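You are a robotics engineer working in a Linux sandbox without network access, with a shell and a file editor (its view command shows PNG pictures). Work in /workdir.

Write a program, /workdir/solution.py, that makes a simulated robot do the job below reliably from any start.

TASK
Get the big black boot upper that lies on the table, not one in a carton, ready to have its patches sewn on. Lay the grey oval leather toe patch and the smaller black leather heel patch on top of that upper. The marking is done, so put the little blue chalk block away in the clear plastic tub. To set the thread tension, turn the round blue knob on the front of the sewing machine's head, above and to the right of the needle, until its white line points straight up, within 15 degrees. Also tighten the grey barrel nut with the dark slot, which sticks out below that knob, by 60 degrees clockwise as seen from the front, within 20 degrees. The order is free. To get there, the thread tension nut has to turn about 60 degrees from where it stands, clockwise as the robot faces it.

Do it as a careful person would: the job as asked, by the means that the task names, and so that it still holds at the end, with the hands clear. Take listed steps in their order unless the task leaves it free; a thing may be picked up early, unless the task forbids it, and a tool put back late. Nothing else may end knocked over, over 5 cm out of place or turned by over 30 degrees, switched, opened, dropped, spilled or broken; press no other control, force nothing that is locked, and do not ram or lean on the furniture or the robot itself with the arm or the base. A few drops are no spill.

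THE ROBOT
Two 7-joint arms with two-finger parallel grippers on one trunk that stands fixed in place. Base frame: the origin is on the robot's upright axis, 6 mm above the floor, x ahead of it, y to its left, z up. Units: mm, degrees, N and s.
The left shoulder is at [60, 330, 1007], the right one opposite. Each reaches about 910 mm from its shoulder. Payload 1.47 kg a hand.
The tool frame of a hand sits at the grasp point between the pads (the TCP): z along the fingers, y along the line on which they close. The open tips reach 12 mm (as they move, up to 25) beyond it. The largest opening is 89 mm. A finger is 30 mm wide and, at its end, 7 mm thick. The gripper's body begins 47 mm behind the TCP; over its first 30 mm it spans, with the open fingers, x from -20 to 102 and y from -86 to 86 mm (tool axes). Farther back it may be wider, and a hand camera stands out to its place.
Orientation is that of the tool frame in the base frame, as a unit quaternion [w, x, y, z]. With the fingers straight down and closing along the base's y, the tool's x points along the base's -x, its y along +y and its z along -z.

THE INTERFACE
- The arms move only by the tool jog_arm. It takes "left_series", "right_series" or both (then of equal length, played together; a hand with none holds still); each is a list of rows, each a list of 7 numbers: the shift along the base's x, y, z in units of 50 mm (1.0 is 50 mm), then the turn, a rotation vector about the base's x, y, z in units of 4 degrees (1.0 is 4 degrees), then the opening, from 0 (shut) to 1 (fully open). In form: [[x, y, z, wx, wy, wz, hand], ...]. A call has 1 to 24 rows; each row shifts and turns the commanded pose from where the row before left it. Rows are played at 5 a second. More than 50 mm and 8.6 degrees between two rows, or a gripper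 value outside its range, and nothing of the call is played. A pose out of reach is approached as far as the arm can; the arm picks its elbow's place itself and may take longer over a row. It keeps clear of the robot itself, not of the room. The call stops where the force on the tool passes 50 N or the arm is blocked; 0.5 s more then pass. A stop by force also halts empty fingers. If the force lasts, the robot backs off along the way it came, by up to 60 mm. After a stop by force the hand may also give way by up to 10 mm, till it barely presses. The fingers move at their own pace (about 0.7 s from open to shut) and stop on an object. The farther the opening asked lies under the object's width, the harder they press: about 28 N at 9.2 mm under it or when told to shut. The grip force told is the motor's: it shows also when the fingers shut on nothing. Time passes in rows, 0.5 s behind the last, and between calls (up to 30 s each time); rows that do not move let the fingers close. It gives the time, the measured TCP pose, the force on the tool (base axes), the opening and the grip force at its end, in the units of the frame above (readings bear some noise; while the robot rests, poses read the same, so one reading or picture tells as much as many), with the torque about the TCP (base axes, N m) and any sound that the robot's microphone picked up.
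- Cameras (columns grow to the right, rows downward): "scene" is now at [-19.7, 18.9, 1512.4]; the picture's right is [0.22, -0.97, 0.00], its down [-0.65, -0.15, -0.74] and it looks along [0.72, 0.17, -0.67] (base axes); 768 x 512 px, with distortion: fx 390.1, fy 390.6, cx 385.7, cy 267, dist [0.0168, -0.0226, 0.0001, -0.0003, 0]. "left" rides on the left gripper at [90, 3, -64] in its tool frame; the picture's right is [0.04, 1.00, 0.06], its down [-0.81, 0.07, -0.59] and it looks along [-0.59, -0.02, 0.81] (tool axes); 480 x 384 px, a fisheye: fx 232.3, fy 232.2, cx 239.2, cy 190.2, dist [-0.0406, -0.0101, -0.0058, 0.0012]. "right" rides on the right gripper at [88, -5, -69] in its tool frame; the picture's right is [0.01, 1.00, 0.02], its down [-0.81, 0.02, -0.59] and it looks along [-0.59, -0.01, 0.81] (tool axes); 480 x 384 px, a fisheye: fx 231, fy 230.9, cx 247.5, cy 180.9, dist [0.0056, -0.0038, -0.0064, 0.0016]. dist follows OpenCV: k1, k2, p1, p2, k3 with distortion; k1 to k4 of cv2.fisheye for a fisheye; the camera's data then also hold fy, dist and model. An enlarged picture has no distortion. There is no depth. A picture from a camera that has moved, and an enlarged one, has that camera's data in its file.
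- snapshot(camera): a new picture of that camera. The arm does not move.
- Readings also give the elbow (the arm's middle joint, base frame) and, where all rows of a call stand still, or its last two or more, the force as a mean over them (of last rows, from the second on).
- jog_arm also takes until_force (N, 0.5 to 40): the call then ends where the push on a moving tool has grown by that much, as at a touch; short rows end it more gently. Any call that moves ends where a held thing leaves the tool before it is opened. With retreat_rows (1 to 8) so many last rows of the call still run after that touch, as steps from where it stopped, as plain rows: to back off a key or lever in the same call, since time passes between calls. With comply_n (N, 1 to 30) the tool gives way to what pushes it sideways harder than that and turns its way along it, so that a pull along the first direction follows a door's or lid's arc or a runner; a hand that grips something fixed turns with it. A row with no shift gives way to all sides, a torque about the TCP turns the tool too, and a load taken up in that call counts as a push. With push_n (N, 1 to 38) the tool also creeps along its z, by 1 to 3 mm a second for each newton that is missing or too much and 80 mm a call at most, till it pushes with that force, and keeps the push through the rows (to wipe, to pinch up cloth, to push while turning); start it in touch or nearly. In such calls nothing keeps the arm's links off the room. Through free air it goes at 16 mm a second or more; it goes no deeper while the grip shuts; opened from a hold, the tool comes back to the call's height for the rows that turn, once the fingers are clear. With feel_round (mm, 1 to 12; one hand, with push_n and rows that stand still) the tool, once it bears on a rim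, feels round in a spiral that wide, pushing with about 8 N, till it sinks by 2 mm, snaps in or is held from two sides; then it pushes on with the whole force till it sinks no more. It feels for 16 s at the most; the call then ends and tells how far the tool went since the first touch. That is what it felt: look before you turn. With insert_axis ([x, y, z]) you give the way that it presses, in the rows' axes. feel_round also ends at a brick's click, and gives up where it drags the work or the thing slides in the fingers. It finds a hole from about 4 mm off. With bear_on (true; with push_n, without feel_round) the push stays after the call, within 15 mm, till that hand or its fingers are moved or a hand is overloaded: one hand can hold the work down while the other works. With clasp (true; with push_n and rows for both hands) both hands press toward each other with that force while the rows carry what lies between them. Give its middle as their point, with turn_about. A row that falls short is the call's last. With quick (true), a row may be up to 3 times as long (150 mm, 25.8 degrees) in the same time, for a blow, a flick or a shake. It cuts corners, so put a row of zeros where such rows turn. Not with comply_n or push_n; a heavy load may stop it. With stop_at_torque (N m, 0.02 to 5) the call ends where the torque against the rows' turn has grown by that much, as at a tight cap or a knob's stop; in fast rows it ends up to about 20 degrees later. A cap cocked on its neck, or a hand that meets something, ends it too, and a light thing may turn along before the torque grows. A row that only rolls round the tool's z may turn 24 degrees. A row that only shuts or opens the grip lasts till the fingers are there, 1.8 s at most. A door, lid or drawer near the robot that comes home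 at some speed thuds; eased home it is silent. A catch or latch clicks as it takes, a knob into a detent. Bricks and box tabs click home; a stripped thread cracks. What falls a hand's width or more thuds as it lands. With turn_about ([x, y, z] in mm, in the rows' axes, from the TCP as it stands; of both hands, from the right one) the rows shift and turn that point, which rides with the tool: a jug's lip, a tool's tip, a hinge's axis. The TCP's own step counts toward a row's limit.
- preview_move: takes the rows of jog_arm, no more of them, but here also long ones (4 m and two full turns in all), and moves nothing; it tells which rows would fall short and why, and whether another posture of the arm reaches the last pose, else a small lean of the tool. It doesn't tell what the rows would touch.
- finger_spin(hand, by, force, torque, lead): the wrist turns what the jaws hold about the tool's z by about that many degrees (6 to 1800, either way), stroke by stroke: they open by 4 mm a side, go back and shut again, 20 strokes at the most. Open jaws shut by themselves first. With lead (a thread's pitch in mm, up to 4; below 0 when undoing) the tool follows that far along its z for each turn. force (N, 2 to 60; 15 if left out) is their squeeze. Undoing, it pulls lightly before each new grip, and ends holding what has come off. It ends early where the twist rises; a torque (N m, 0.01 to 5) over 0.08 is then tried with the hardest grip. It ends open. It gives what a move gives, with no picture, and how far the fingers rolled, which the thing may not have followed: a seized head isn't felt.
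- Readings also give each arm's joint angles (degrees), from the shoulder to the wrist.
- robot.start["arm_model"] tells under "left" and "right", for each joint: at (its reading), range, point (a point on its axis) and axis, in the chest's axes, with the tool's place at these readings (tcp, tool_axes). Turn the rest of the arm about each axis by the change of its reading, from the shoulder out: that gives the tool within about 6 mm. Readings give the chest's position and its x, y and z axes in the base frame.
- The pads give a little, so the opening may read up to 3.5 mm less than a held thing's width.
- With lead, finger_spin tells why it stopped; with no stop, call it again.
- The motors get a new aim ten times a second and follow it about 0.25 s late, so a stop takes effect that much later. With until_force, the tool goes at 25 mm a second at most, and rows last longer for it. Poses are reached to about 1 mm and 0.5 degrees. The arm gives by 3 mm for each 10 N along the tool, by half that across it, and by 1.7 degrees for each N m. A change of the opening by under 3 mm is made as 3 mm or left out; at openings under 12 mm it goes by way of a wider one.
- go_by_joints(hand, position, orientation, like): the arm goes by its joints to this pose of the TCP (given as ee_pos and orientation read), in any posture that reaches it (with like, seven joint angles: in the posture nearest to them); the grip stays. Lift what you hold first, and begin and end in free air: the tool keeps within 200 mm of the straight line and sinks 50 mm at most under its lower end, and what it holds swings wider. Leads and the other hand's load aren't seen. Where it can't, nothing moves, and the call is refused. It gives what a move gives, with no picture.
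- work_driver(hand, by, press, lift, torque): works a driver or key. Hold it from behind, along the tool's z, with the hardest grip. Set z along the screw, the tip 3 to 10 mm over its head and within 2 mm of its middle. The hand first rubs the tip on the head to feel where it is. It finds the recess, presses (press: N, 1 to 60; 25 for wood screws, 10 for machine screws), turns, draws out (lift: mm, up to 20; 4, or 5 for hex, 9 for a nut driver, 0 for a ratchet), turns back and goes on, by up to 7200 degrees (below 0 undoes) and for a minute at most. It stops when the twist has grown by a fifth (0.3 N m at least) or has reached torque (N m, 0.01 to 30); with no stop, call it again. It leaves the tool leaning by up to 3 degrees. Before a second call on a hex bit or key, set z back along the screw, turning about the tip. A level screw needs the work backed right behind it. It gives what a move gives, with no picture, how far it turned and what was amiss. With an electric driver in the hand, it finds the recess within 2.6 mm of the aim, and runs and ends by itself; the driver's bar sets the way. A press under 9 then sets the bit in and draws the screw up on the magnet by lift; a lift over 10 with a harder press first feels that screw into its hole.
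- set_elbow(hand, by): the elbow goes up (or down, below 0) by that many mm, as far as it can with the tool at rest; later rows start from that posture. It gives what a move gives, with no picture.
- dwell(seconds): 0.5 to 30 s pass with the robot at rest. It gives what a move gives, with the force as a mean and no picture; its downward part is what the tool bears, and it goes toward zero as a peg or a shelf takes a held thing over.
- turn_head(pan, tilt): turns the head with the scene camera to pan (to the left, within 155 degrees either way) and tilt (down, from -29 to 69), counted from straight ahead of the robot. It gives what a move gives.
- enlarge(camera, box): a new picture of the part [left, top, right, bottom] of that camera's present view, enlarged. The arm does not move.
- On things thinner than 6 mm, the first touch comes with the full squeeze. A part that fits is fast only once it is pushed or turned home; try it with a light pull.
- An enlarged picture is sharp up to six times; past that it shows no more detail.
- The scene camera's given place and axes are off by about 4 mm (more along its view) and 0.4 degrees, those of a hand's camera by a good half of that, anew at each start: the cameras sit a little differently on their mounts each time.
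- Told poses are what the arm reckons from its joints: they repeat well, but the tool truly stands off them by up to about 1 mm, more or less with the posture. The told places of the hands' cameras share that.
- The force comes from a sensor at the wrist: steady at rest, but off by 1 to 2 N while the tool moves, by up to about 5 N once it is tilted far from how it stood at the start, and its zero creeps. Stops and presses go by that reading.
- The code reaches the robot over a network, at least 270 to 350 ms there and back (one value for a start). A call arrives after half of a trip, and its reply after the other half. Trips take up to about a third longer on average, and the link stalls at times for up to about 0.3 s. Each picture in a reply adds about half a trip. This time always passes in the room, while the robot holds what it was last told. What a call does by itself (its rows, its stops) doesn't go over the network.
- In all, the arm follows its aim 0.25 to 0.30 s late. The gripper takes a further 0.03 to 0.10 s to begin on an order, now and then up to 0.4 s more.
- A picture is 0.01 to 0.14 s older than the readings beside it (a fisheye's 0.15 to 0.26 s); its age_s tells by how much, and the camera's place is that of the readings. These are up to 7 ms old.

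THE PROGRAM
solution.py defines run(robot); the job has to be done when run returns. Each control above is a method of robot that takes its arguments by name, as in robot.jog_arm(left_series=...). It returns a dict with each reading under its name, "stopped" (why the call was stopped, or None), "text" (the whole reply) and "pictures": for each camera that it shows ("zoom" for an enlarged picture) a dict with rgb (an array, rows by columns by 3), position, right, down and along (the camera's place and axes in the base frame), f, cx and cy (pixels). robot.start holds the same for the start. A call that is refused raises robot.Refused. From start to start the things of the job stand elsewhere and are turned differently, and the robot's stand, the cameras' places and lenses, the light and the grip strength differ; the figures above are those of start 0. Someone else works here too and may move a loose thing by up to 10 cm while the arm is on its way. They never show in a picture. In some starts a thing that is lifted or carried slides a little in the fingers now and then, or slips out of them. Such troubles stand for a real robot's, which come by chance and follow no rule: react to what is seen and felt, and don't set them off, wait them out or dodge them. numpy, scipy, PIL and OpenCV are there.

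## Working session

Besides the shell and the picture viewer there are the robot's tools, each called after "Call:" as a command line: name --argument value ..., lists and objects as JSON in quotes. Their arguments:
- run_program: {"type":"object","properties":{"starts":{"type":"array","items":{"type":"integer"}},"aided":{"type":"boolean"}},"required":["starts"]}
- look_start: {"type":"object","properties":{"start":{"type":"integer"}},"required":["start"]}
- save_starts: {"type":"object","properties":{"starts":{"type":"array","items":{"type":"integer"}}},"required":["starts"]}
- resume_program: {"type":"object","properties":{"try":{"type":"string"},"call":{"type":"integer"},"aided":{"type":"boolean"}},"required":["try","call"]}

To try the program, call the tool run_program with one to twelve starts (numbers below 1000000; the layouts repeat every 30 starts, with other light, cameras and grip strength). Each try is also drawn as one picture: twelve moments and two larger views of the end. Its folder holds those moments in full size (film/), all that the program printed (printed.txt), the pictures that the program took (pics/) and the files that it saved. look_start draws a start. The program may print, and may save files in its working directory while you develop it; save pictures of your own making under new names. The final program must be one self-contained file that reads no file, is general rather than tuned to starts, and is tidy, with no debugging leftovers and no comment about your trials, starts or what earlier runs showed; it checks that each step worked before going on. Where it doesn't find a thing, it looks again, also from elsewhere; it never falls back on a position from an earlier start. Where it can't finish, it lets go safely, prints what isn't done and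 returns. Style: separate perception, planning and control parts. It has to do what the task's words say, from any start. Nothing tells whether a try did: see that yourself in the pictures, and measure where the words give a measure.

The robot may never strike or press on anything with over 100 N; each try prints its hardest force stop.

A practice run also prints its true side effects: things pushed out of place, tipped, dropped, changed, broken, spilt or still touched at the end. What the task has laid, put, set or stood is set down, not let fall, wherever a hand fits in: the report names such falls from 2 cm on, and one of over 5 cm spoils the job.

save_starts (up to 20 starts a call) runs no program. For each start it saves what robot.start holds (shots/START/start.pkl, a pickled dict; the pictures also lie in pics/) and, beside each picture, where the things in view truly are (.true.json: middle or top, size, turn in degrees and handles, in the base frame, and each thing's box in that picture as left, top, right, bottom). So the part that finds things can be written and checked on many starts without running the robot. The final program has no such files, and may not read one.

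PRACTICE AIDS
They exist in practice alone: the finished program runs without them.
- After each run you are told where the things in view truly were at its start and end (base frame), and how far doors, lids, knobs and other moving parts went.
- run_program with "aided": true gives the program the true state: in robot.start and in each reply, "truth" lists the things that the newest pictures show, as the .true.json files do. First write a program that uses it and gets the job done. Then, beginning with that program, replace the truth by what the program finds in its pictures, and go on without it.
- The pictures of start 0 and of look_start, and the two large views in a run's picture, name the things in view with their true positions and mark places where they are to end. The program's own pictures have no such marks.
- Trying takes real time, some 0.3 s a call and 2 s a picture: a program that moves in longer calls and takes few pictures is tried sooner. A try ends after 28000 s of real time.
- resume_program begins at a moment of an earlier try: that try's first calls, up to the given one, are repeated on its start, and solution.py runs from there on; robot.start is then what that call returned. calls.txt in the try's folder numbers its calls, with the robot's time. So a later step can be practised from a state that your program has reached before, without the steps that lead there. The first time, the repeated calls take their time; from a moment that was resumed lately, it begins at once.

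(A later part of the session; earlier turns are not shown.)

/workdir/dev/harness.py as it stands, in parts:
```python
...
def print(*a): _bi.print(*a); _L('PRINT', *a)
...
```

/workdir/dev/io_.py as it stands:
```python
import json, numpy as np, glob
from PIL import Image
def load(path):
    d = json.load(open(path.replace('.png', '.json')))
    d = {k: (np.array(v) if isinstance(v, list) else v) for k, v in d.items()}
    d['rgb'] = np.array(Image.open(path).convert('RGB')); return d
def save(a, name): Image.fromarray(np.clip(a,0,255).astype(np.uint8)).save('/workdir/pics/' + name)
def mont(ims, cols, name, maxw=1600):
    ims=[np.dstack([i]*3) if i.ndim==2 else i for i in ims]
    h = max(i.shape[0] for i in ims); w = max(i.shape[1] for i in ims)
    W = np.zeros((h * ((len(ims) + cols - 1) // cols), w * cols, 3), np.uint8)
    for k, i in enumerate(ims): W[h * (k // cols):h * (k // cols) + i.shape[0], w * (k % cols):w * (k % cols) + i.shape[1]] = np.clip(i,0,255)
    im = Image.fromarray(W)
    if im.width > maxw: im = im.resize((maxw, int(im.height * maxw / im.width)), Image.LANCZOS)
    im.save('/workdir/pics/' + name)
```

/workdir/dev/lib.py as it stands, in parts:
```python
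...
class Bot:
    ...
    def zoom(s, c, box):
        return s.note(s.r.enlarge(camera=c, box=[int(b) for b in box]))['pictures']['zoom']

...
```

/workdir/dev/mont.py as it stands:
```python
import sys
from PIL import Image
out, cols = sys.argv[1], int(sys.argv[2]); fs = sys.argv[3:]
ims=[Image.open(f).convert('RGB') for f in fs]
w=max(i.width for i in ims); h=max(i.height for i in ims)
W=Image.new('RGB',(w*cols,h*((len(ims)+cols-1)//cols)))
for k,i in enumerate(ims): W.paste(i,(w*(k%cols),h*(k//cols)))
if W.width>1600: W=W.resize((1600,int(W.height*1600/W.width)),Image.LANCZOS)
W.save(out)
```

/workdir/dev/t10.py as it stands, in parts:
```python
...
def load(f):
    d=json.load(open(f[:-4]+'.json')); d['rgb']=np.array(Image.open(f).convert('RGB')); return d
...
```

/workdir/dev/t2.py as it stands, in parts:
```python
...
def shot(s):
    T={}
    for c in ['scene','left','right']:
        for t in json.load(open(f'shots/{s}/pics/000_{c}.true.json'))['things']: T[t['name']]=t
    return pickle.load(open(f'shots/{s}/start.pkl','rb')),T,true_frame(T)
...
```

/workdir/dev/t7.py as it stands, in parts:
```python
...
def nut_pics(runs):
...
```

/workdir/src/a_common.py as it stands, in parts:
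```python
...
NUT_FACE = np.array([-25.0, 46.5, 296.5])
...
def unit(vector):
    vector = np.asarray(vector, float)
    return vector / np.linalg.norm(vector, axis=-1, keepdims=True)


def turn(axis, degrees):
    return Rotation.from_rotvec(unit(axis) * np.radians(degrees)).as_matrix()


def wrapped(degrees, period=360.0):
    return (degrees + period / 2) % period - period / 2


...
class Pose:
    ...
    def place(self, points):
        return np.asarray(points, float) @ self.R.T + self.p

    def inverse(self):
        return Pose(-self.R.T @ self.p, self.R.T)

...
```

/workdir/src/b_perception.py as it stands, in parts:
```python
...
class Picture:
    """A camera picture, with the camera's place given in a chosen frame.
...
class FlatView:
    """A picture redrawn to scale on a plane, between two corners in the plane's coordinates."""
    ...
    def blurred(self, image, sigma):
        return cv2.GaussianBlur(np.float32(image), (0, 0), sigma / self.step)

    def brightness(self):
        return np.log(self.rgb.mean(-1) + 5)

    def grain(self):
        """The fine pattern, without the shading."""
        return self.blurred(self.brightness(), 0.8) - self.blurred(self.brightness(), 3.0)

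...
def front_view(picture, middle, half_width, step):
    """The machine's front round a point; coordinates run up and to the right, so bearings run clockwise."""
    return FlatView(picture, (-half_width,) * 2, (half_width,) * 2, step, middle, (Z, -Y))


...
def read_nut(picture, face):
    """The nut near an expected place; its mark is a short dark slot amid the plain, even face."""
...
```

Call:
run_program --starts '[47,32,45,40,34,41,30,44]' --aided true

```text
start 47: the program ran to its end; ended at 322 s after 181 calls; force stops 0; side effects: none; picture: runs/028_start47/film.png
truly, at the start (base frame, mm): grey toe patch middle [610.0, -230.0, 755.0], its own corners [[586.0, -278.0, 755.0], [651.0, -265.0, 755.0], [624.0, -184.0, 755.0], [580.0, -192.0, 755.0]], 100% lying open; boot upper at the machine middle [683.0, 222.0, 772.0], its own corners [[447.0, 251.0, 700.0], [471.0, 1.0, 713.0], [940.0, 188.0, 759.0], [795.0, 380.0, 755.0]], 93% lying open; black heel patch middle [594.0, -81.0, 755.0], its own corners [[569.0, -127.0, 755.0], [628.0, -120.0, 755.0], [611.0, -35.0, 755.0], [568.0, -40.0, 755.0]], 100% lying open; blue chalk holder middle [718.0, 529.0, 769.0], turned 26.0 degrees; clear tub middle [610.0, 507.0, 793.0], turned 34.0 degrees; blue pre-tension knob middle [677.0, 7.0, 1122.0], turned to -70.0 degrees (shut -90.0, open 90.0); thread tension nut middle [673.0, 53.0, 1051.0], turned to 0.0 degrees (shut -90.0, open 90.0); counter reset key middle [706.0, -212.0, 1114.0], slid to -0.0 (shut 0.0, open 2.0)
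truly, at the end (base frame, mm): grey toe patch middle [582.0, 184.0, 785.0], its own corners [[565.0, 133.0, 778.0], [627.0, 155.0, 787.0], [588.0, 231.0, 792.0], [547.0, 217.0, 782.0]], 100% lying open; boot upper at the machine middle [679.0, 224.0, 770.0], its own corners [[443.0, 257.0, 698.0], [469.0, 7.0, 704.0], [935.0, 188.0, 755.0], [793.0, 381.0, 755.0]], 92% lying open; black heel patch middle [668.0, 228.0, 799.0], its own corners [[632.0, 190.0, 791.0], [690.0, 183.0, 782.0], [696.0, 266.0, 808.0], [653.0, 272.0, 811.0]], 100% lying open; blue chalk holder middle [565.0, 476.0, 772.0], turned 10.0 degrees; clear tub middle [564.0, 473.0, 793.0], turned 33.0 degrees; blue pre-tension knob middle [677.0, 7.0, 1122.0], turned to -0.8 degrees (shut -90.0, open 90.0); thread tension nut middle [673.0, 53.0, 1051.0], turned to 60.0 degrees (shut -90.0, open 90.0)
truly, parts that move: blue pre-tension knob turns from -90 (shut) to 90 (open) degrees: -70 at the start, -70.1 to -0.8 on the way, -0.8 at the end; thread tension nut turns from -90 (shut) to 90 (open) degrees: 0 at the start, 0 to 60 on the way, 60 at the end; counter reset key slides from 0 (shut) to 2 (open) mm: -0 at the start, -0 to -0 on the way, -0 at the end; presser bar slides from 0 (shut) to 12 (open) mm: -0 at the start, -0 to -0 on the way, -0 at the end; roller foot turns from 0 (shut) to 360 (open) degrees: -0 at the start, -0 to -0 on the way, -0 at the end; thread take-up slides from 0 (shut) to 45 (open) mm: -0 at the start, -0 to -0 on the way, -0 at the end; half-stitch key slides from 0 (shut) to 2 (open) mm: -0 at the start, -0 to -0 on the way, -0 at the end; large stitch key slides from 0 (shut) to 2 (open) mm: -0 at the start, -0 to -0 on the way, -0 at the end

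start 32: the program ran to its end; ended at 344 s after 187 calls; force stops 0; side effects: none; picture: runs/028_start32/film.png
truly, at the start (base frame, mm): grey toe patch middle [605.0, 260.0, 769.0], its own corners [[617.0, 207.0, 769.0], [659.0, 259.0, 769.0], [586.0, 304.0, 769.0], [558.0, 269.0, 769.0]], 100% lying open; boot upper at the machine middle [373.0, 654.0, 786.0], its own corners [[173.0, 526.0, 713.0], [351.0, 348.0, 727.0], [592.0, 792.0, 772.0], [358.0, 847.0, 769.0]], 93% lying open; black heel patch middle [497.0, 364.0, 769.0], its own corners [[508.0, 313.0, 769.0], [549.0, 355.0, 769.0], [481.0, 410.0, 769.0], [451.0, 379.0, 769.0]], 100% lying open; blue chalk holder middle [273.0, 926.0, 782.0], turned 21.0 degrees; clear tub middle [136.0, 904.0, 807.0], turned -6.0 degrees; blue pre-tension knob middle [505.0, 484.0, 1136.0], turned to -70.0 degrees (shut -90.0, open 90.0); thread tension nut middle [473.0, 518.0, 1064.0], turned to 0.0 degrees (shut -90.0, open 90.0); needle lamp key middle [492.0, 533.0, 1038.0], slid to -0.0 (shut 0.0, open 2.0); large stitch key middle [479.0, 546.0, 1021.0], slid to -0.0 (shut 0.0, open 2.0); presser bar middle [462.0, 607.0, 994.0], slid to -0.0 (shut 0.0, open 12.0); roller foot middle [455.0, 607.0, 964.0], turned to -0.0 degrees (shut 0.0, open 360.0); counter reset key middle [668.0, 335.0, 1128.0], slid to -0.0 (shut 0.0, open 2.0); hook cover middle [500.0, 579.0, 933.0], turned to -0.0 degrees (shut 0.0, open 120.0); back-tack key middle [694.0, 310.0, 1128.0], slid to -0.0 (shut 0.0, open 2.0); power switch middle [720.0, 281.0, 1130.0], turned to 12.0 degrees (shut -12.0, open 12.0)
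truly, at the end (base frame, mm): grey toe patch middle [319.0, 560.0, 799.0], its own corners [[337.0, 509.0, 792.0], [373.0, 565.0, 800.0], [295.0, 601.0, 805.0], [271.0, 565.0, 795.0]], 100% lying open; boot upper at the machine middle [371.0, 654.0, 784.0], its own corners [[167.0, 526.0, 714.0], [348.0, 351.0, 720.0], [591.0, 790.0, 770.0], [358.0, 847.0, 769.0]], 93% lying open; black heel patch middle [352.0, 654.0, 815.0], its own corners [[352.0, 603.0, 805.0], [400.0, 638.0, 801.0], [345.0, 701.0, 823.0], [309.0, 676.0, 821.0]], 100% lying open; blue chalk holder middle [134.0, 904.0, 786.0], turned 81.0 degrees; clear tub middle [136.0, 904.0, 807.0], turned -6.0 degrees; blue pre-tension knob middle [505.0, 484.0, 1136.0], turned to -0.7 degrees (shut -90.0, open 90.0); thread tension nut middle [473.0, 518.0, 1064.0], turned to 58.6 degrees (shut -90.0, open 90.0)
truly, parts that move: blue pre-tension knob turns from -90 (shut) to 90 (open) degrees: -70 at the start, -70 to -0.7 on the way, -0.7 at the end; thread tension nut turns from -90 (shut) to 90 (open) degrees: 0 at the start, 0 to 58.6 on the way, 58.6 at the end; needle lamp key slides from 0 (shut) to 2 (open) mm: -0 at the start, -0 to -0 on the way, -0 at the end; large stitch key slides from 0 (shut) to 2 (open) mm: -0 at the start, -0 to -0 on the way, -0 at the end; presser bar slides from 0 (shut) to 12 (open) mm: -0 at the start, -0 to -0 on the way, -0 at the end; roller foot turns from 0 (shut) to 360 (open) degrees: -0 at the start, -0 to -0 on the way, -0 at the end; counter reset key slides from 0 (shut) to 2 (open) mm: -0 at the start, -0 to -0 on the way, -0 at the end; hook cover turns from 0 (shut) to 120 (open) degrees: -0 at the start, -0 to -0 on the way, -0 at the end

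start 45: the program ran to its end; ended at 384 s after 208 calls; force stops 0; side effects: none; picture: runs/028_start45/film.png
truly, at the start (base frame, mm): grey toe patch middle [567.0, 312.0, 751.0], its own corners [[584.0, 260.0, 751.0], [621.0, 316.0, 751.0], [543.0, 354.0, 751.0], [519.0, 316.0, 751.0]], 100% lying open; boot upper at the machine middle [294.0, 679.0, 768.0], its own corners [[109.0, 530.0, 696.0], [305.0, 373.0, 709.0], [498.0, 839.0, 755.0], [259.0, 870.0, 751.0]], 93% lying open; black heel patch middle [449.0, 404.0, 751.0], its own corners [[464.0, 354.0, 751.0], [501.0, 401.0, 751.0], [428.0, 448.0, 751.0], [401.0, 414.0, 751.0]], 100% lying open; blue chalk holder middle [57.0, 736.0, 764.0], turned 152.0 degrees; clear tub middle [163.0, 1066.0, 788.0], turned -75.0 degrees; blue pre-tension knob middle [444.0, 525.0, 1118.0], turned to -70.0 degrees (shut -90.0, open 90.0); thread tension nut middle [408.0, 554.0, 1047.0], turned to 0.0 degrees (shut -90.0, open 90.0)
truly, at the end (base frame, mm): grey toe patch middle [258.0, 580.0, 781.0], its own corners [[282.0, 532.0, 774.0], [310.0, 591.0, 781.0], [229.0, 618.0, 788.0], [210.0, 578.0, 779.0]], 100% lying open; boot upper at the machine middle [286.0, 677.0, 765.0], its own corners [[98.0, 534.0, 691.0], [294.0, 376.0, 696.0], [492.0, 834.0, 751.0], [255.0, 868.0, 751.0]], 92% lying open; black heel patch middle [266.0, 679.0, 797.0], its own corners [[272.0, 627.0, 787.0], [316.0, 668.0, 785.0], [254.0, 725.0, 805.0], [221.0, 695.0, 803.0]], 100% lying open; blue chalk holder middle [163.0, 1086.0, 768.0], turned 82.0 degrees; clear tub middle [162.0, 1069.0, 788.0], turned -73.0 degrees; blue pre-tension knob middle [444.0, 525.0, 1118.0], turned to -0.2 degrees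 (shut -90.0, open 90.0); thread tension nut middle [408.0, 554.0, 1047.0], turned to 69.0 degrees (shut -90.0, open 90.0)
truly, parts that move: blue pre-tension knob turns from -90 (shut) to 90 (open) degrees: -70 at the start, -70 to -0.2 on the way, -0.2 at the end; thread tension nut turns from -90 (shut) to 90 (open) degrees: 0 at the start, 0 to 69 on the way, 69 at the end; half-stitch key slides from 0 (shut) to 2 (open) mm: -0 at the start, -0 to -0 on the way, -0 at the end; needle lamp key slides from 0 (shut) to 2 (open) mm: -0 at the start, -0 to -0 on the way, -0 at the end; large stitch key slides from 0 (shut) to 2 (open) mm: -0 at the start, -0 to -0 on the way, -0 at the end; needle bar slides from 0 (shut) to 28 (open) mm: -0 at the start, -0 to -0 on the way, -0 at the end; thread take-up slides from 0 (shut) to 45 (open) mm: -0 at the start, -0 to -0 on the way, -0 at the end; presser bar slides from 0 (shut) to 12 (open) mm: -0 at the start, -0 to -0 on the way, -0 at the end

start 40: the program ran to its end; ended at 804 s after 365 calls; force stops 0; side effects: none; picture: runs/028_start40/film.png
truly, at the start (base frame, mm): grey toe patch middle [484.0, -438.0, 753.0], its own corners [[457.0, -485.0, 753.0], [523.0, -476.0, 753.0], [500.0, -393.0, 753.0], [456.0, -399.0, 753.0]], 100% lying open; boot upper at the machine middle [581.0, 9.0, 770.0], its own corners [[347.0, 51.0, 698.0], [357.0, -200.0, 712.0], [836.0, -39.0, 757.0], [702.0, 160.0, 753.0]], 93% lying open; black heel patch middle [476.0, -288.0, 753.0], its own corners [[448.0, -333.0, 753.0], [508.0, -330.0, 753.0], [495.0, -244.0, 753.0], [452.0, -246.0, 753.0]], 100% lying open; blue chalk holder middle [652.0, 299.0, 767.0], turned -136.0 degrees;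 clear tub middle [863.0, 373.0, 792.0], turned -1.0 degrees; blue pre-tension knob middle [563.0, -205.0, 1120.0], turned to -70.0 degrees (shut -90.0, open 90.0); thread tension nut middle [562.0, -159.0, 1049.0], turned to 0.0 degrees (shut -90.0, open 90.0); thread take-up middle [575.0, -119.0, 1164.0], slid to -0.0 (shut 0.0, open 45.0); half-stitch key middle [586.0, -142.0, 1025.0], slid to -0.0 (shut 0.0, open 2.0); foot lifter lever middle [681.0, -40.0, 1062.0], turned to 0.0 degrees (shut 0.0, open 60.0); large stitch key middle [586.0, -142.0, 1005.0], slid to -0.0 (shut 0.0, open 2.0); presser bar middle [615.0, -86.0, 979.0], slid to -0.0 (shut 0.0, open 12.0); roller foot middle [610.0, -81.0, 949.0], turned to -0.0 degrees (shut 0.0, open 360.0); hook cover middle [624.0, -133.0, 917.0], turned to -0.0 degrees (shut 0.0, open 120.0); counter reset key middle [581.0, -426.0, 1112.0], slid to -0.0 (shut 0.0, open 2.0); boot buckle middle [513.0, 42.0, 804.0], turned -53.0 degrees
truly, at the end (base frame, mm): grey toe patch middle [482.0, -37.0, 783.0], its own corners [[484.0, -91.0, 778.0], [534.0, -48.0, 785.0], [471.0, 10.0, 785.0], [438.0, -19.0, 774.0]], 100% lying open; boot upper at the machine middle [578.0, 11.0, 768.0], its own corners [[343.0, 58.0, 697.0], [355.0, -193.0, 702.0], [832.0, -40.0, 753.0], [701.0, 161.0, 753.0]], 92% lying open; black heel patch middle [567.0, 18.0, 797.0], its own corners [[553.0, -31.0, 784.0], [609.0, -11.0, 786.0], [573.0, 64.0, 809.0], [531.0, 50.0, 805.0]], 100% lying open; blue chalk holder middle [877.0, 377.0, 771.0], turned -172.0 degrees; clear tub middle [865.0, 374.0, 792.0], turned -1.0 degrees; blue pre-tension knob middle [563.0, -205.0, 1120.0], turned to -0.8 degrees (shut -90.0, open 90.0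); thread tension nut middle [562.0, -159.0, 1049.0], turned to 59.5 degrees (shut -90.0, open 90.0)
truly, parts that move: blue pre-tension knob turns from -90 (shut) to 90 (open) degrees: -70 at the start, -70 to -0.8 on the way, -0.8 at the end; thread tension nut turns from -90 (shut) to 90 (open) degrees: 0 at the start, 0 to 59.5 on the way, 59.5 at the end; thread take-up slides from 0 (shut) to 45 (open) mm: -0 at the start, -0 to -0 on the way, -0 at the end; half-stitch key slides from 0 (shut) to 2 (open) mm: -0 at the start, -0 to -0 on the way, -0 at the end; foot lifter lever turns from 0 (shut) to 60 (open) degrees: 0 at the start, 0 to 0 on the way, 0 at the end; large stitch key slides from 0 (shut) to 2 (open) mm: -0 at the start, -0 to -0 on the way, -0 at the end; presser bar slides from 0 (shut) to 12 (open) mm: -0 at the start, -0 to -0 on the way, -0 at the end; roller foot turns from 0 (shut) to 360 (open) degrees: -0 at the start, -0 to -0 on the way, -0 at the end
RETRY laying both patches on the upper the upper is not under the hand
RETRY laying both patches on the upper the upper is not under the hand
RETRY laying both patches on the upper the upper is not under the hand
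RETRY laying both patches on the upper the upper is not under the hand

start 34: the program ran to its end; ended at 326 s after 176 calls; force stops 0; side effects: none; picture: runs/028_start34/film.png
truly, at the start (base frame, mm): grey toe patch middle [625.0, -371.0, 768.0], its own corners [[594.0, -415.0, 768.0], [660.0, -412.0, 768.0], [645.0, -327.0, 768.0], [600.0, -329.0, 768.0]], 100% lying open; boot upper at the machine middle [764.0, 66.0, 785.0], its own corners [[534.0, 129.0, 712.0], [521.0, -122.0, 726.0], [1013.0, -6.0, 771.0], [898.0, 205.0, 767.0]], 93% lying open; black heel patch middle [631.0, -221.0, 768.0], its own corners [[599.0, -263.0, 768.0], [659.0, -265.0, 768.0], [654.0, -178.0, 768.0], [611.0, -177.0, 768.0]], 100% lying open; blue chalk holder middle [670.0, 374.0, 781.0], turned 94.0 degrees; clear tub middle [835.0, 379.0, 805.0], turned -139.0 degrees; blue pre-tension knob middle [726.0, -147.0, 1135.0], turned to -70.0 degrees (shut -90.0, open 90.0); thread tension nut middle [729.0, -100.0, 1063.0], turned to 0.0 degrees (shut -90.0, open 90.0); counter reset key middle [723.0, -368.0, 1127.0], slid to -0.0 (shut 0.0, open 2.0)
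truly, at the end (base frame, mm): grey toe patch middle [659.0, 38.0, 797.0], its own corners [[648.0, -15.0, 792.0], [708.0, 14.0, 801.0], [661.0, 86.0, 802.0], [621.0, 66.0, 791.0]], 100% lying open; boot upper at the machine middle [762.0, 67.0, 783.0], its own corners [[531.0, 134.0, 713.0], [521.0, -118.0, 718.0], [1010.0, -7.0, 768.0], [897.0, 205.0, 767.0]], 93% lying open; black heel patch middle [753.0, 90.0, 815.0], its own corners [[728.0, 45.0, 803.0], [787.0, 51.0, 806.0], [769.0, 134.0, 825.0], [726.0, 130.0, 819.0]], 100% lying open; blue chalk holder middle [850.0, 379.0, 785.0], turned 4.0 degrees; clear tub middle [836.0, 379.0, 805.0], turned -139.0 degrees; blue pre-tension knob middle [726.0, -147.0, 1135.0], turned to -0.8 degrees (shut -90.0, open 90.0); thread tension nut middle [729.0, -100.0, 1063.0], turned to 59.7 degrees (shut -90.0, open 90.0)
truly, parts that move: blue pre-tension knob turns from -90 (shut) to 90 (open) degrees: -70 at the start, -70.1 to -0.7 on the way, -0.8 at the end; thread tension nut turns from -90 (shut) to 90 (open) degrees: 0 at the start, 0 to 59.7 on the way, 59.7 at the end; counter reset key slides from 0 (shut) to 2 (open) mm: -0 at the start, -0 to -0 on the way, -0 at the end; half-stitch key slides from 0 (shut) to 2 (open) mm: -0 at the start, -0 to -0 on the way, -0 at the end; large stitch key slides from 0 (shut) to 2 (open) mm: -0 at the start, -0 to -0 on the way, -0 at the end; presser bar slides from 0 (shut) to 12 (open) mm: -0 at the start, -0 to -0 on the way, -0 at the end; roller foot turns from 0 (shut) to 360 (open) degrees: -0 at the start, -0 to -0 on the way, -0 at the end; hook cover turns from 0 (shut) to 120 (open) degrees: -0 at the start, -0 to -0 on the way, -0 at the end

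start 41: the program ran to its end; ended at 337 s after 182 calls; force stops 0; side effects: none; picture: runs/028_start41/film.png
truly, at the start (base frame, mm): grey toe patch middle [558.0, -322.0, 755.0], its own corners [[529.0, -367.0, 755.0], [595.0, -361.0, 755.0], [577.0, -277.0, 755.0], [532.0, -281.0, 755.0]], 100% lying open; boot upper at the machine middle [679.0, 120.0, 772.0], its own corners [[448.0, 174.0, 699.0], [445.0, -77.0, 713.0], [931.0, 58.0, 758.0], [808.0, 265.0, 755.0]], 93% lying open; black heel patch middle [558.0, -172.0, 755.0], its own corners [[528.0, -215.0, 755.0], [588.0, -215.0, 755.0], [580.0, -128.0, 755.0], [536.0, -128.0, 755.0]], 100% lying open; blue chalk holder middle [701.0, 494.0, 769.0], turned -47.0 degrees; clear tub middle [843.0, 437.0, 794.0], turned 107.0 degrees; blue pre-tension knob middle [650.0, -94.0, 1122.0], turned to -70.0 degrees (shut -90.0, open 90.0); thread tension nut middle [651.0, -47.0, 1050.0], turned to 0.0 degrees (shut -90.0, open 90.0); large stitch key middle [676.0, -31.0, 1007.0], slid to -0.0 (shut 0.0, open 2.0); counter reset key middle [656.0, -315.0, 1114.0], slid to -0.0 (shut 0.0, open 2.0); presser bar middle [708.0, 23.0, 980.0], slid to -0.0 (shut 0.0, open 12.0)
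truly, at the end (base frame, mm): grey toe patch middle [583.0, 89.0, 785.0], its own corners [[574.0, 36.0, 780.0], [632.0, 68.0, 787.0], [581.0, 137.0, 791.0], [543.0, 116.0, 781.0]], 100% lying open; boot upper at the machine middle [676.0, 122.0, 770.0], its own corners [[444.0, 180.0, 699.0], [443.0, -72.0, 704.0], [927.0, 58.0, 755.0], [806.0, 266.0, 755.0]], 92% lying open; black heel patch middle [670.0, 117.0, 795.0], its own corners [[631.0, 82.0, 787.0], [689.0, 72.0, 777.0], [701.0, 153.0, 805.0], [659.0, 162.0, 809.0]], 100% lying open; blue chalk holder middle [858.0, 444.0, 773.0], turned 13.0 degrees; clear tub middle [844.0, 438.0, 794.0], turned 107.0 degrees; blue pre-tension knob middle [650.0, -94.0, 1122.0], turned to -0.1 degrees (shut -90.0, open 90.0); thread tension nut middle [651.0, -47.0, 1050.0], turned to 59.6 degrees (shut -90.0, open 90.0)
truly, parts that move: blue pre-tension knob turns from -90 (shut) to 90 (open) degrees: -70 at the start, -70 to -0.1 on the way, -0.1 at the end; thread tension nut turns from -90 (shut) to 90 (open) degrees: 0 at the start, 0 to 59.6 on the way, 59.6 at the end; large stitch key slides from 0 (shut) to 2 (open) mm: -0 at the start, -0 to -0 on the way, -0 at the end; counter reset key slides from 0 (shut) to 2 (open) mm: -0 at the start, -0 to -0 on the way, -0 at the end; presser bar slides from 0 (shut) to 12 (open) mm: -0 at the start, -0 to -0 on the way, -0 at the end; thread take-up slides from 0 (shut) to 45 (open) mm: -0 at the start, -0 to -0 on the way, -0 at the end; half-stitch key slides from 0 (shut) to 2 (open) mm: -0 at the start, -0 to -0 on the way, -0 at the end; roller foot turns from 0 (shut) to 360 (open) degrees: -0 at the start, -0 to -0 on the way, -0 at the end

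start 30: the program ran to its end; ended at 307 s after 172 calls; force stops 0; side effects: none; picture: runs/028_start30/film.png
truly, at the start (base frame, mm): grey toe patch middle [575.0, -268.0, 755.0], its own corners [[545.0, -313.0, 755.0], [612.0, -307.0, 755.0], [593.0, -223.0, 755.0], [548.0, -227.0, 755.0]], 100% lying open; boot upper at the machine middle [693.0, 175.0, 772.0], its own corners [[461.0, 227.0, 700.0], [459.0, -24.0, 714.0], [945.0, 114.0, 759.0], [821.0, 320.0, 755.0]], 93% lying open; black heel patch middle [574.0, -118.0, 755.0], its own corners [[544.0, -161.0, 755.0], [604.0, -161.0, 755.0], [595.0, -74.0, 755.0], [551.0, -74.0, 755.0]], 100% lying open; blue chalk holder middle [563.0, 477.0, 769.0], turned 151.0 degrees; clear tub middle [820.0, 436.0, 794.0], turned -152.0 degrees; blue pre-tension knob middle [665.0, -39.0, 1122.0], turned to -70.0 degrees (shut -90.0, open 90.0); thread tension nut middle [666.0, 8.0, 1051.0], turned to 0.0 degrees (shut -90.0, open 90.0); counter reset key middle [672.0, -260.0, 1114.0], slid to -0.0 (shut 0.0, open 2.0); back-tack key middle [672.0, -296.0, 1114.0], slid to -0.0 (shut 0.0, open 2.0); power switch middle [670.0, -335.0, 1117.0], turned to 12.0 degrees (shut -12.0, open 12.0); large stitch key middle [691.0, 23.0, 1007.0], slid to -0.0 (shut 0.0, open 2.0); stitch length dial middle [686.0, -292.0, 1014.0], turned to 0.0 degrees (shut -60.0, open 60.0)
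truly, at the end (base frame, mm): grey toe patch middle [552.0, 152.0, 776.0], its own corners [[532.0, 102.0, 771.0], [594.0, 121.0, 786.0], [562.0, 199.0, 779.0], [521.0, 187.0, 764.0]], 100% lying open; boot upper at the machine middle [686.0, 179.0, 769.0], its own corners [[457.0, 239.0, 695.0], [455.0, -12.0, 699.0], [937.0, 113.0, 756.0], [817.0, 322.0, 755.0]], 92% lying open; black heel patch middle [680.0, 189.0, 800.0], its own corners [[643.0, 154.0, 790.0], [701.0, 144.0, 784.0], [710.0, 227.0, 808.0], [667.0, 235.0, 809.0]], 100% lying open; blue chalk holder middle [834.0, 439.0, 773.0], turned -166.0 degrees; clear tub middle [822.0, 436.0, 794.0], turned -151.0 degrees; blue pre-tension knob middle [665.0, -39.0, 1122.0], turned to -0.6 degrees (shut -90.0, open 90.0); thread tension nut middle [666.0, 8.0, 1051.0], turned to 60.0 degrees (shut -90.0, open 90.0)
truly, parts that move: blue pre-tension knob turns from -90 (shut) to 90 (open) degrees: -70 at the start, -70 to -0.6 on the way, -0.6 at the end; thread tension nut turns from -90 (shut) to 90 (open) degrees: 0 at the start, 0 to 60 on the way, 60 at the end; counter reset key slides from 0 (shut) to 2 (open) mm: -0 at the start, -0 to -0 on the way, -0 at the end; back-tack key slides from 0 (shut) to 2 (open) mm: -0 at the start, -0 to -0 on the way, -0 at the end; power switch turns from -12 (shut) to 12 (open) degrees: 12 at the start, 12 to 12 on the way, 12 at the end; large stitch key slides from 0 (shut) to 2 (open) mm: -0 at the start, -0 to -0 on the way, -0 at the end; stitch length dial turns from -60 (shut) to 60 (open) degrees: 0 at the start, 0 to 0 on the way, 0 at the end; half-stitch key slides from 0 (shut) to 2 (open) mm: -0 at the start, -0 to -0 on the way, -0 at the end

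start 44: the program ran to its end; ended at 345 s after 185 calls; force stops 0; side effects: none; picture: runs/028_start44/film.png
truly, at the start (base frame, mm): grey toe patch middle [519.0, -251.0, 760.0], its own corners [[493.0, -299.0, 760.0], [559.0, -288.0, 760.0], [533.0, -206.0, 760.0], [489.0, -213.0, 760.0]], 100% lying open; boot upper at the machine middle [602.0, 199.0, 777.0], its own corners [[367.0, 233.0, 704.0], [385.0, -18.0, 718.0], [858.0, 158.0, 763.0], [718.0, 354.0, 759.0]], 93% lying open; black heel patch middle [506.0, -102.0, 760.0], its own corners [[480.0, -148.0, 760.0], [539.0, -143.0, 760.0], [524.0, -57.0, 760.0], [480.0, -61.0, 760.0]], 100% lying open; blue chalk holder middle [553.0, 409.0, 773.0], turned -93.0 degrees; clear tub middle [789.0, 515.0, 797.0], turned 12.0 degrees; blue pre-tension knob middle [591.0, -16.0, 1127.0], turned to -70.0 degrees (shut -90.0, open 90.0); thread tension nut middle [588.0, 30.0, 1055.0], turned to 0.0 degrees (shut -90.0, open 90.0); thread take-up middle [600.0, 71.0, 1171.0], slid to -0.0 (shut 0.0, open 45.0); counter reset key middle [615.0, -236.0, 1119.0], slid to -0.0 (shut 0.0, open 2.0); half-stitch key middle [611.0, 48.0, 1031.0], slid to -0.0 (shut 0.0, open 2.0); large stitch key middle [612.0, 48.0, 1011.0], slid to -0.0 (shut 0.0, open 2.0); back-tack key middle [618.0, -272.0, 1119.0], slid to -0.0 (shut 0.0, open 2.0); presser bar middle [639.0, 105.0, 985.0], slid to -0.0 (shut 0.0, open 12.0); foot lifter lever middle [704.0, 153.0, 1068.0], turned to 0.0 degrees (shut 0.0, open 60.0); power switch middle [619.0, -311.0, 1121.0], turned to 12.0 degrees (shut -12.0, open 12.0); roller foot middle [633.0, 110.0, 955.0], turned to -0.0 degrees (shut 0.0, open 360.0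)
truly, at the end (base frame, mm): grey toe patch middle [503.0, 158.0, 789.0], its own corners [[502.0, 104.0, 785.0], [555.0, 143.0, 792.0], [496.0, 205.0, 794.0], [461.0, 180.0, 784.0]], 100% lying open; boot upper at the machine middle [599.0, 200.0, 775.0], its own corners [[363.0, 238.0, 704.0], [384.0, -13.0, 709.0], [855.0, 158.0, 760.0], [716.0, 355.0, 759.0]], 92% lying open; black heel patch middle [590.0, 209.0, 804.0], its own corners [[559.0, 169.0, 794.0], [618.0, 168.0, 789.0], [614.0, 251.0, 814.0], [570.0, 252.0, 815.0]], 100% lying open; blue chalk holder middle [806.0, 521.0, 777.0], turned -165.0 degrees; clear tub middle [789.0, 515.0, 797.0], turned 12.0 degrees; blue pre-tension knob middle [591.0, -16.0, 1127.0], turned to -0.5 degrees (shut -90.0, open 90.0); thread tension nut middle [588.0, 30.0, 1055.0], turned to 59.7 degrees (shut -90.0, open 90.0)
truly, parts that move: blue pre-tension knob turns from -90 (shut) to 90 (open) degrees: -70 at the start, -70 to -0.5 on the way, -0.5 at the end; thread tension nut turns from -90 (shut) to 90 (open) degrees: 0 at the start, 0 to 59.7 on the way, 59.7 at the end; thread take-up slides from 0 (shut) to 45 (open) mm: -0 at the start, -0 to -0 on the way, -0 at the end; counter reset key slides from 0 (shut) to 2 (open) mm: -0 at the start, -0 to -0 on the way, -0 at the end; half-stitch key slides from 0 (shut) to 2 (open) mm: -0 at the start, -0 to -0 on the way, -0 at the end; large stitch key slides from 0 (shut) to 2 (open) mm: -0 at the start, -0 to -0 on the way, -0 at the end; back-tack key slides from 0 (shut) to 2 (open) mm: -0 at the start, -0 to -0 on the way, -0 at the end; presser bar slides from 0 (shut) to 12 (open) mm: -0 at the start, -0 to -0 on the way, -0 at the end
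```

```bash
cd /workdir && grep -e read_nut -e reconcile -e "TRUE thread" -e "> measure" runs/028_start45/log.txt | cut -c1-170; echo; grep -h find_height runs/028_start40/log.txt | cut -c1-80; grep -h find_height runs/02[08]_start*/log.txt | sed 's/.*find_height //; s/ (.*32(/:/; s/\(:0\...\).*/\1/' | tr '\n' ' '; echo; grep -h read_nut runs/028*/log.txt | sed 's/.*read_nut //; s/Dial(\[[^]]*\] //; s/) (.*: /:/; s/}//' | tr '\n' ' '; grep -n -m1 -B7 "find_height None" runs/028_start40/log.txt | grep -v TRUE | cut -c1-150
```

```text
     TRUE thread tension nut [-24.3  54.2 297.1] {'now': 0.0} 
  > reconcile Dial([-19.    8.2 367.6] -70) (0.0s) {'cam': array([-5.1, -1. ])}
  > measure [left, Pose([-96.2   4.  371.8] z[ 0.97  0.18 -0.18] x[-0.26  0.68 -0.68]), Dial([-34.1   8.2 367.6] -70)] (2.4s) 
  > reconcile Dial([-19.   -0.4 368.2] -1) (0.0s) {'cam': array([ 1.4, -0.8])}
  > reconcile Dial([-25.   47.3 297.1] 15) (0.0s) {'slot': 0.22, 'cam': array([-0.2, -1.7])}
  > measure [left, Pose([-80.3  36.5 297.1] z[0.88 0.47 0.  ] x[-0.47  0.88  0.  ]), Dial([-25.8  47.3 297.1] 15)] (3.3s) 
     TRUE thread tension nut [ -9.1  46.  297.5] {'now': 59.8} 
     TRUE thread tension nut [ -9.1  46.  297.5] {'now': 59.9} 
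  > reconcile Dial([-25.8  46.8 297.2] 66) (0.0s) {'slot': 0.24, 'cam': array([ 0.4, -1.4])}
     TRUE thread tension nut [ -9.1  46.  297.5] {'now': 69.0} 
  > reconcile Dial([-25.8  46.7 297.5] 75) (0.0s) {'slot': 0.25, 'cam': array([ 0.5, -1.7])}

  > find_height 56.00 (0.1s) {'height': np.float32(0.40185225)}
  > find_height None (0.1s) {'height': np.float32(0.33110225)}
  > find_height None (0.1s) {'height': np.float32(0.12663937)}
  > find_height None (0.1s) {'height': np.float32(0.322456)}
  > find_height None (0.1s) {'height': np.float32(0.23689887)}
  > find_height 35.00 (0.1s) {'height': np.float32(0.44379485)}
49.00:0.58 21.00:0.48 55.00:0.78 30.00:0.57 51.00:0.84 31.00:0.61 50.00:0.65 25.00:0.57 42.00:0.87 19.00:0.69 47.00:0.75 52.00:0.61 33.00:0.39 51.00:0.66 29.00:0.59 50.00:0.84 25.00:0.60 49.00:0.84 31.00:0.60 50.00:0.70 21.00:0.38 54.00:0.61 31.00:0.70 54.00:0.83 34.00:0.53 56.00:0.40 None:0.33 None:0.12 None:0.32 None:0.23 35.00:0.44 50.00:0.65 27.00:0.51 49.00:0.58 28.00:0.60 50.00:0.56 28.00:0.65 50.00:0.71 28.00:0.49 
308-171 t=338 jog r [-107.6  153.7  134.7] F [-0.2, 0.0, -0.2] w 13.1 q [ -9   3  43 132  -3  36  -1]  
310-172 snapshot {'camera': 'right'}
312-173 t=340 jog r [-83.2 184.  135. ] F [0.0, -0.5, -0.1] w 13.1 q [ -5  11  42 123 -12  39   8]  
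314-174 snapshot {'camera': 'right'}
315:  > find_height None (0.1s) {'height': np.float32(0.33110225)}
```

```bash
cd /workdir && python3 - <<'E'
import glob,json,numpy as np
from PIL import Image
z=sorted(glob.glob('runs/028_start45/pics/*zoom.png'))[5:11]
ims=[Image.open(f).convert('RGB').resize((320,320)) for f in z[:4]]
r=sorted(glob.glob('runs/028_start40/pics/*right.png'))
for f in r:
    d=json.load(open(f[:-4]+'.json'))
    if 180<int(f.split('/')[-1][:3])<225: print(f,np.round(d['position']),np.round(d['along'],2))
W=Image.new('RGB',(1280,320))
for k,i in enumerate(ims): W.paste(i,(320*k,0))
W.save('/tmp/m.png')
E
```

```text
runs/028_start40/pics/198_right.png [ 481. -433.  980.] [-0.13 -0.1  -0.99]
runs/028_start40/pics/202_right.png [ 527. -419.  874.] [-0.13 -0.09 -0.99]
runs/028_start40/pics/206_right.png [ 503. -425.  916.] [-0.13 -0.1  -0.99]
runs/028_start40/pics/208_right.png [511. -10. 969.] [-0.24 -0.23 -0.94]
runs/028_start40/pics/211_right.png [534.  22. 969.] [-0.24 -0.24 -0.94]
runs/028_start40/pics/223_right.png [ 395.  191. 1188.] [ 0.16 -0.04 -0.99]
runs/028_start40/pics/224_right.png [ 395.  192. 1188.] [ 0.16 -0.04 -0.99]
```

View /tmp/m.png

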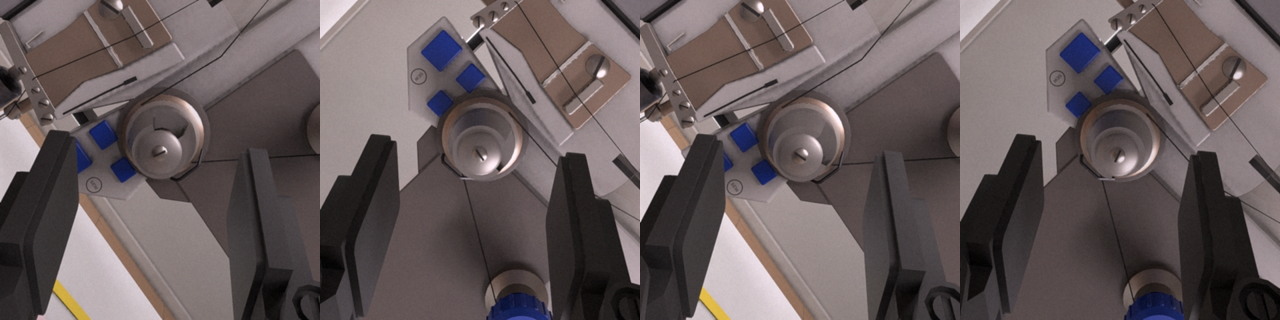

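```bash
cd /workdir && python3 dev/mont.py /tmp/m.png 2 runs/028_start40/pics/208_right.png runs/028_start40/pics/211_right.png; cat dev/t7.py
```

```text
import sys,re; sys.path.insert(0,'dev')
from t2 import *
from io_ import load,mont
np.set_printoptions(precision=1,suppress=True,linewidth=200)
def nut_pics(runs):
    for run in runs:
        s=int(run.split('start')[1])
        if s>=20: continue
        d,T,F=shot(s)
        for f in sorted(glob.glob(f'{run}/pics/*zoom.json')):
            j=json.load(open(f)); eye=F.inverse().place(j['position'])
            if np.linalg.norm(eye-NUT_FACE)>220: continue
            pic=Picture(load(f.replace('.json','.png')),F); px=pic.pixels(NUT_FACE)/pic.size
            if np.abs(px-.5).max()<.2: yield run.split('/')[-1],f.split('/')[-1][:3],pic
if __name__=='__main__':
    ims=[]; last=None; n=0
    for run,k,pic in nut_pics(sys.argv[1:]):
        n=n+1 if run==last else 0
        if run!=last: print('\n',run,end=': ')
        last=run
        t=time.time(); r=read_nut(pic,NUT_FACE+np.array([0,*np.random.uniform(-5,5,2)])); t=time.time()-t
        print(r and '%s%.0f'%('BAD' if np.linalg.norm(r.face-NUT_FACE)>7 else '',r.angle),*DEBUG.values(),end='; ')
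        if n<6:
            v=front_view(pic,NUT_FACE,16,0.16); im=v.rgb*170/np.percentile(v.rgb[70:130,70:130],80)
            if r:
                c=(np.array([r.face[2]-NUT_FACE[2],NUT_FACE[1]-r.face[1]])+16)/0.16; d=turn(Z,r.angle)[:2,0]
                for sg in (-1,1): cv2.line(im,tuple(np.int32(c+sg*d*30)),tuple(np.int32(c+sg*d*50)),(255,0,0),1)
            ims.append(im)
    print(t); mont(ims,8,'m1.png')
```

View /tmp/m.png

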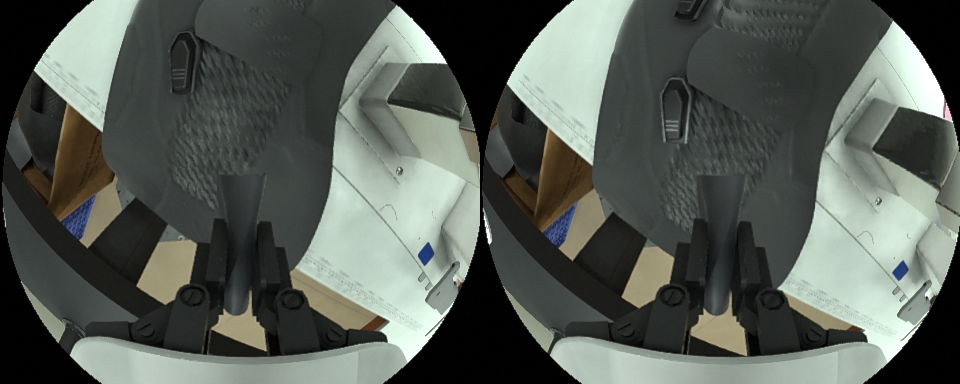

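```bash
cd /workdir && cat > dev/t13.py <<'E'
import sys,re; sys.path.insert(0,'dev')
from t2 import *
from io_ import load,mont
def pairs(run):
    d,T,F=shot(int(run.split('start')[1])%30)
    seats=[];seat=None
    for l in open(run+'/log.txt'):
        m=re.search(r'> plan_patch \[\[([^\]]*)\]',l)
        if m: seat=np.array(m.group(1).split(),float)
        if '> find_height' in l: seats.append((seat,l.split()[2]))
    fs=[f for f in sorted(glob.glob(run+'/pics/*.json')) if 'left' in f or 'right' in f]
    E=[F.inverse().place(json.load(open(f))['position']) for f in fs]
    P=[(a,b) for a,b,e,g in zip(fs,fs[1:],E,E[1:]) if np.linalg.norm(g-e-(25,30,0))<6]
    for (a,b),(seat,h) in zip(P,seats): yield [Picture(load(f.replace('.json','.png')),F) for f in (a,b)],seat,h
def fh(pictures, spot):
    def agreement(height):
        views = [FlatView(picture, spot - 25, spot + 25, 0.5, height * Z) for picture in pictures]
        first, second = (np.tanh(view.grain() / 0.05) for view in views)
        shared, *own = (views[0].blurred(a * b, 4) for a, b in ((first, second), (first, first), (second, second)))
        return shared / np.sqrt(own[0] * own[1] + 1e-9)
    agreements = np.array([agreement(height) for height in range(80)])
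    sure = agreements.max(0) > 0.6
    H=agreements.argmax(0)
    ims.append(np.dstack([H*3*sure]*3))
    return np.median(H[sure]) if sure.any() else -1, sure.mean(), np.percentile(H[sure],[15,85]) if sure.any() else 0
ims=[]
for run in sys.argv[1:]:
    print(run[5:],end=': ')
    for pics,seat,h in pairs(run):
        print(h,'%.0f %.2f %s'%fh(pics,seat),end=' | ')
    print()
mont(ims,12,'m1.png')
E
python3 dev/t13.py runs/019* runs/020* runs/028*
```

```text
019_start15: 44.00 45 0.79 [41. 49.] | 23.00 22 0.96 [16. 27.] | 
019_start2: 50.00 50 0.83 [45. 54.] | 33.00 32 0.90 [23. 39.] | 
019_start5: 51.00 52 0.99 [47. 54.] | 31.00 32 0.82 [28. 37.] | 
019_start7: 48.00 48 0.96 [43. 52.] | 32.00 33 0.69 [29. 40.] | 
020_start11: 49.00 48 0.83 [43. 53.] | 21.00 27 0.80 [21. 35.] | 
020_start12: 55.00 54 0.91 [49. 55.] | 30.00 33 0.76 [29. 38.] | 
020_start13: 51.00 52 1.00 [48. 54.] | 31.00 35 0.83 [28. 43.] | 
020_start14: 50.00 48 0.90 [41. 52.] | 25.00 25 0.92 [19. 32.] | 
020_start16: 42.00 42 1.00 [38. 45.] | 19.00 20 0.88 [15. 25.] | 
020_start17: 47.00 49 0.93 [44. 52.] | 
020_start18: 52.00 52 0.80 [44. 55.] | 33.00 33 0.59 [23. 39.] | 
020_start19: 51.00 50 0.89 [43. 53.] | 29.00 29 0.71 [25. 34.] | 
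020_start8: 50.00 48 0.99 [45. 52.] | 25.00 28 0.85 [24. 33.] | 
020_start9: 49.00 49 0.99 [46. 52.] | 31.00 32 0.74 [26. 38.] | 
028_start30: 50.00 49 0.87 [43. 52.] | 21.00 28 0.62 [24. 40.] | 
028_start32: 54.00 52 0.76 [48. 55.] | 31.00 29 0.98 [22. 34.] | 
028_start34: 54.00 53 1.00 [50. 58.] | 34.00 35 0.66 [29. 42.] | 
028_start40: 56.00 53 0.70 [47. 56.] | None 35 0.34 [24. 39.] | None 37 0.11 [ 0. 69.] | None 35 0.39 [26. 45.] | None 35 0.18 [ 0. 41.] | 35.00 36 0.49 [34. 39.] | 
028_start41: 50.00 51 0.75 [46. 55.] | 27.00 28 0.65 [21. 33.] | 
028_start44: 49.00 49 0.76 [40. 52.] | 28.00 29 0.88 [20. 33.] | 
028_start45: 50.00 49 0.82 [43. 53.] | 28.00 27 0.95 [17. 34.] | 
028_start47: 50.00 49 0.92 [45. 53.] | 28.00 30 0.54 [25. 35.] | 
```

```bash
cd /workdir && sed -i "s/s=int(run.split('start')\[1\])$/s=int(run.split('start')[1])%30/" dev/t7.py && cat > dev/t14.py <<'E'
import sys; sys.path.insert(0,'dev')
from t7 import *
def refine(pic,d,L,Wd):
    v=front_view(pic,d.face,6,0.1); g=v.blurred(v.brightness(),0.2)
    gy,gx=np.gradient(g); al,ac=np.moveaxis(v.grid@turn(Z,d.angle)[:2,:2],-1,0)
    m=(np.abs(al)<L)&(np.abs(ac)<Wd)
    return d.angle+wrapped(np.degrees(np.angle(((gx+1j*gy)[m]**2).sum()))/2+90-d.angle,180)
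R=[];last=None
for run,k,pic in nut_pics(sys.argv[1:]):
    d=read_nut(pic,NUT_FACE)
    if d is None: print(run,k,None); continue
    true=10 if abs(wrapped(d.angle-10,180))<25 else 69.7
    if run=='028_start45' and d.angle>71: continue
    e=[wrapped(a-true,180) for a in (d.angle,refine(pic,d,1.5,1.2),refine(pic,d,2.2,1.2),refine(pic,d,2.2,1.6))]; R.append(e)
    if np.abs(e).max()>3.5: print(run,k,np.array(e))
R=np.array(R); print(len(R),R.mean(0),R.std(0),np.abs(R).max(0))
E
python3 dev/t14.py runs/019* runs/020* runs/028*
```

```text
019_start15 054 [5.  3.3 4.9 4.4]
019_start15 073 [-6.7 -0.4 -0.9 -0.6]
019_start5 052 [-4.  -3.6 -4.3 -4.6]
019_start5 056 [5.  3.3 5.4 5.7]
019_start7 051 [-4.  -3.2 -1.4 -1.3]
020_start12 065 [-4.  -1.8 -2.9 -3. ]
020_start12 069 [5.  2.1 3.  3.1]
020_start13 052 [-4.  -1.3 -1.4 -1.3]
020_start14 053 [-4.  -1.8 -1.7 -1.5]
020_start16 065 [-4.  -4.3 -4.5 -4.4]
020_start16 069 [5.  3.9 3.4 3.5]
020_start18 050 [-4.  -2.4 -2.4 -2.9]
020_start19 052 [-4.  -2.7 -2.4 -2.3]
020_start19 056 [5.  1.6 4.  4.1]
020_start8 053 [-4.  -1.3 -1.4 -1.4]
020_start9 057 [-4.  -3.1 -4.5 -5.3]
020_start9 076 [-0.7  1.9  3.4  4.2]
028_start30 050 [-4.  -2.6 -2.6 -3. ]
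028_start32 056 [5.  2.4 4.2 4.2]
028_start32 079 [-0.7  3.8  1.4  2.1]
028_start34 053 [-4.  -2.9 -3.8 -4.2]
028_start40 053 [-4.  -1.  -1.1 -1.6]
028_start41 053 [-4.  -4.5 -6.  -6.7]
028_start41 073 [-0.7  1.7  3.   4. ]
028_start44 052 [-4.  -4.1 -6.  -6.9]
028_start44 056 [5.  1.9 1.9 1.7]
028_start45 054 [11.   4.7  6.6  6.4]
028_start45 058 [-1.   3.7  2.9  2.5]
028_start45 073 [-6.7 -2.9 -2.3 -2.6]
028_start45 077 [-0.7  4.1  1.6  2.7]
028_start45 088 [-0.7  5.9  6.   5.6]
028_start47 053 [-4.  -2.9 -3.3 -3.8]
89 [-0.4  0.6  0.3  0.4] [2.8 2.1 2.4 2.6] [11.   5.9  6.6  6.9]
```

```bash
cd /workdir && cat > /tmp/q.py <<'E'
import sys; src=open('dev/t13.py').read().split('ims=[]')[0]; exec(src); ims=[]
import copy
for run in ('runs/028_start40','runs/028_start47','runs/020_start18'):
  for pics,seat,h in pairs(run):
    out=[]
    for sh in (-1.5,-1,-.5,0,.5,1,1.5):
        q=copy.copy(pics[1]); q.eye=q.eye+sh*unit([30,-25,0]); r=fh([pics[0],q],seat); out.append('%.0f %.2f'%r[:2])
    print(run,out)
E
python3 /tmp/q.py; grep -A3 -e "jog r \[-107.6" runs/028_start40/log.txt | cut -c1-120; grep -o '"age_s": [0-9.]*' runs/028_start40/pics/2{08,11}_right.json
```

```text
runs/028_start40 ['51 0.23', '53 0.44', '53 0.64', '53 0.70', '52 0.60', '51 0.43', '21 0.42']
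runs/028_start40 ['0 0.02', '39 0.10', '37 0.28', '35 0.34', '34 0.32', '34 0.17', '69 0.03']
runs/028_start40 ['1 0.04', '36 0.06', '36 0.09', '37 0.11', '61 0.13', '65 0.09', '73 0.10']
runs/028_start40 ['49 0.02', '42 0.07', '37 0.30', '35 0.39', '34 0.39', '27 0.23', '16 0.11']
runs/028_start40 ['34 0.00', '42 0.02', '38 0.10', '35 0.18', '36 0.19', '38 0.11', '37 0.02']
runs/028_start40 ['21 0.01', '39 0.04', '37 0.38', '36 0.49', '36 0.46', '36 0.36', '26 0.06']
runs/028_start47 ['28 0.10', '47 0.38', '49 0.75', '49 0.92', '49 0.92', '48 0.77', '35 0.57']
runs/028_start47 ['31 0.32', '31 0.53', '31 0.57', '30 0.54', '22 0.35', '16 0.26', '6 0.16']
runs/020_start18 ['43 0.23', '49 0.40', '50 0.67', '52 0.80', '53 0.82', '54 0.77', '53 0.66']
runs/020_start18 ['50 0.12', '27 0.29', '31 0.51', '33 0.59', '34 0.59', '35 0.44', '32 0.26']
167 t=330 jog r [-107.6 -233.5   31.6] F [-0.3, 0.7, 11.5] w 13.6 q [-15   9   2 146  54  13 -85] {'push_n': 10} 
     TRUE grey toe patch [ -99.  -228.4    9.6] {'lies_open': 0.65} [[-134, -246, 3], [-68, -255, 2], [-78, -197, 4], [-
  > fold_up None (0.1s) 
168 t=332 jog r [-136.7 -236.4   64. ] F [0.2, -0.2, -0.3] w 13.1 q [-16  -1  -2 151  42  19 -76]  
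--
171 t=338 jog r [-107.6  153.7  134.7] F [-0.2, 0.0, -0.2] w 13.1 q [ -9   3  43 132  -3  36  -1]  
     TRUE grey toe patch [-103.5  158.5  105.6] {'lies_open': 0.33} [[-132, 128, 104], [-77, 159, 83], [-88, 185, 91], [
172 snapshot {'camera': 'right'}
     TRUE grey toe patch [-102.5  158.4  105.6] {'lies_open': 0.33} [[-132, 128, 104], [-77, 159, 83], [-88, 185, 92], [
runs/028_start40/pics/208_right.json:"age_s": 0.183
runs/028_start40/pics/211_right.json:"age_s": 0.208
```

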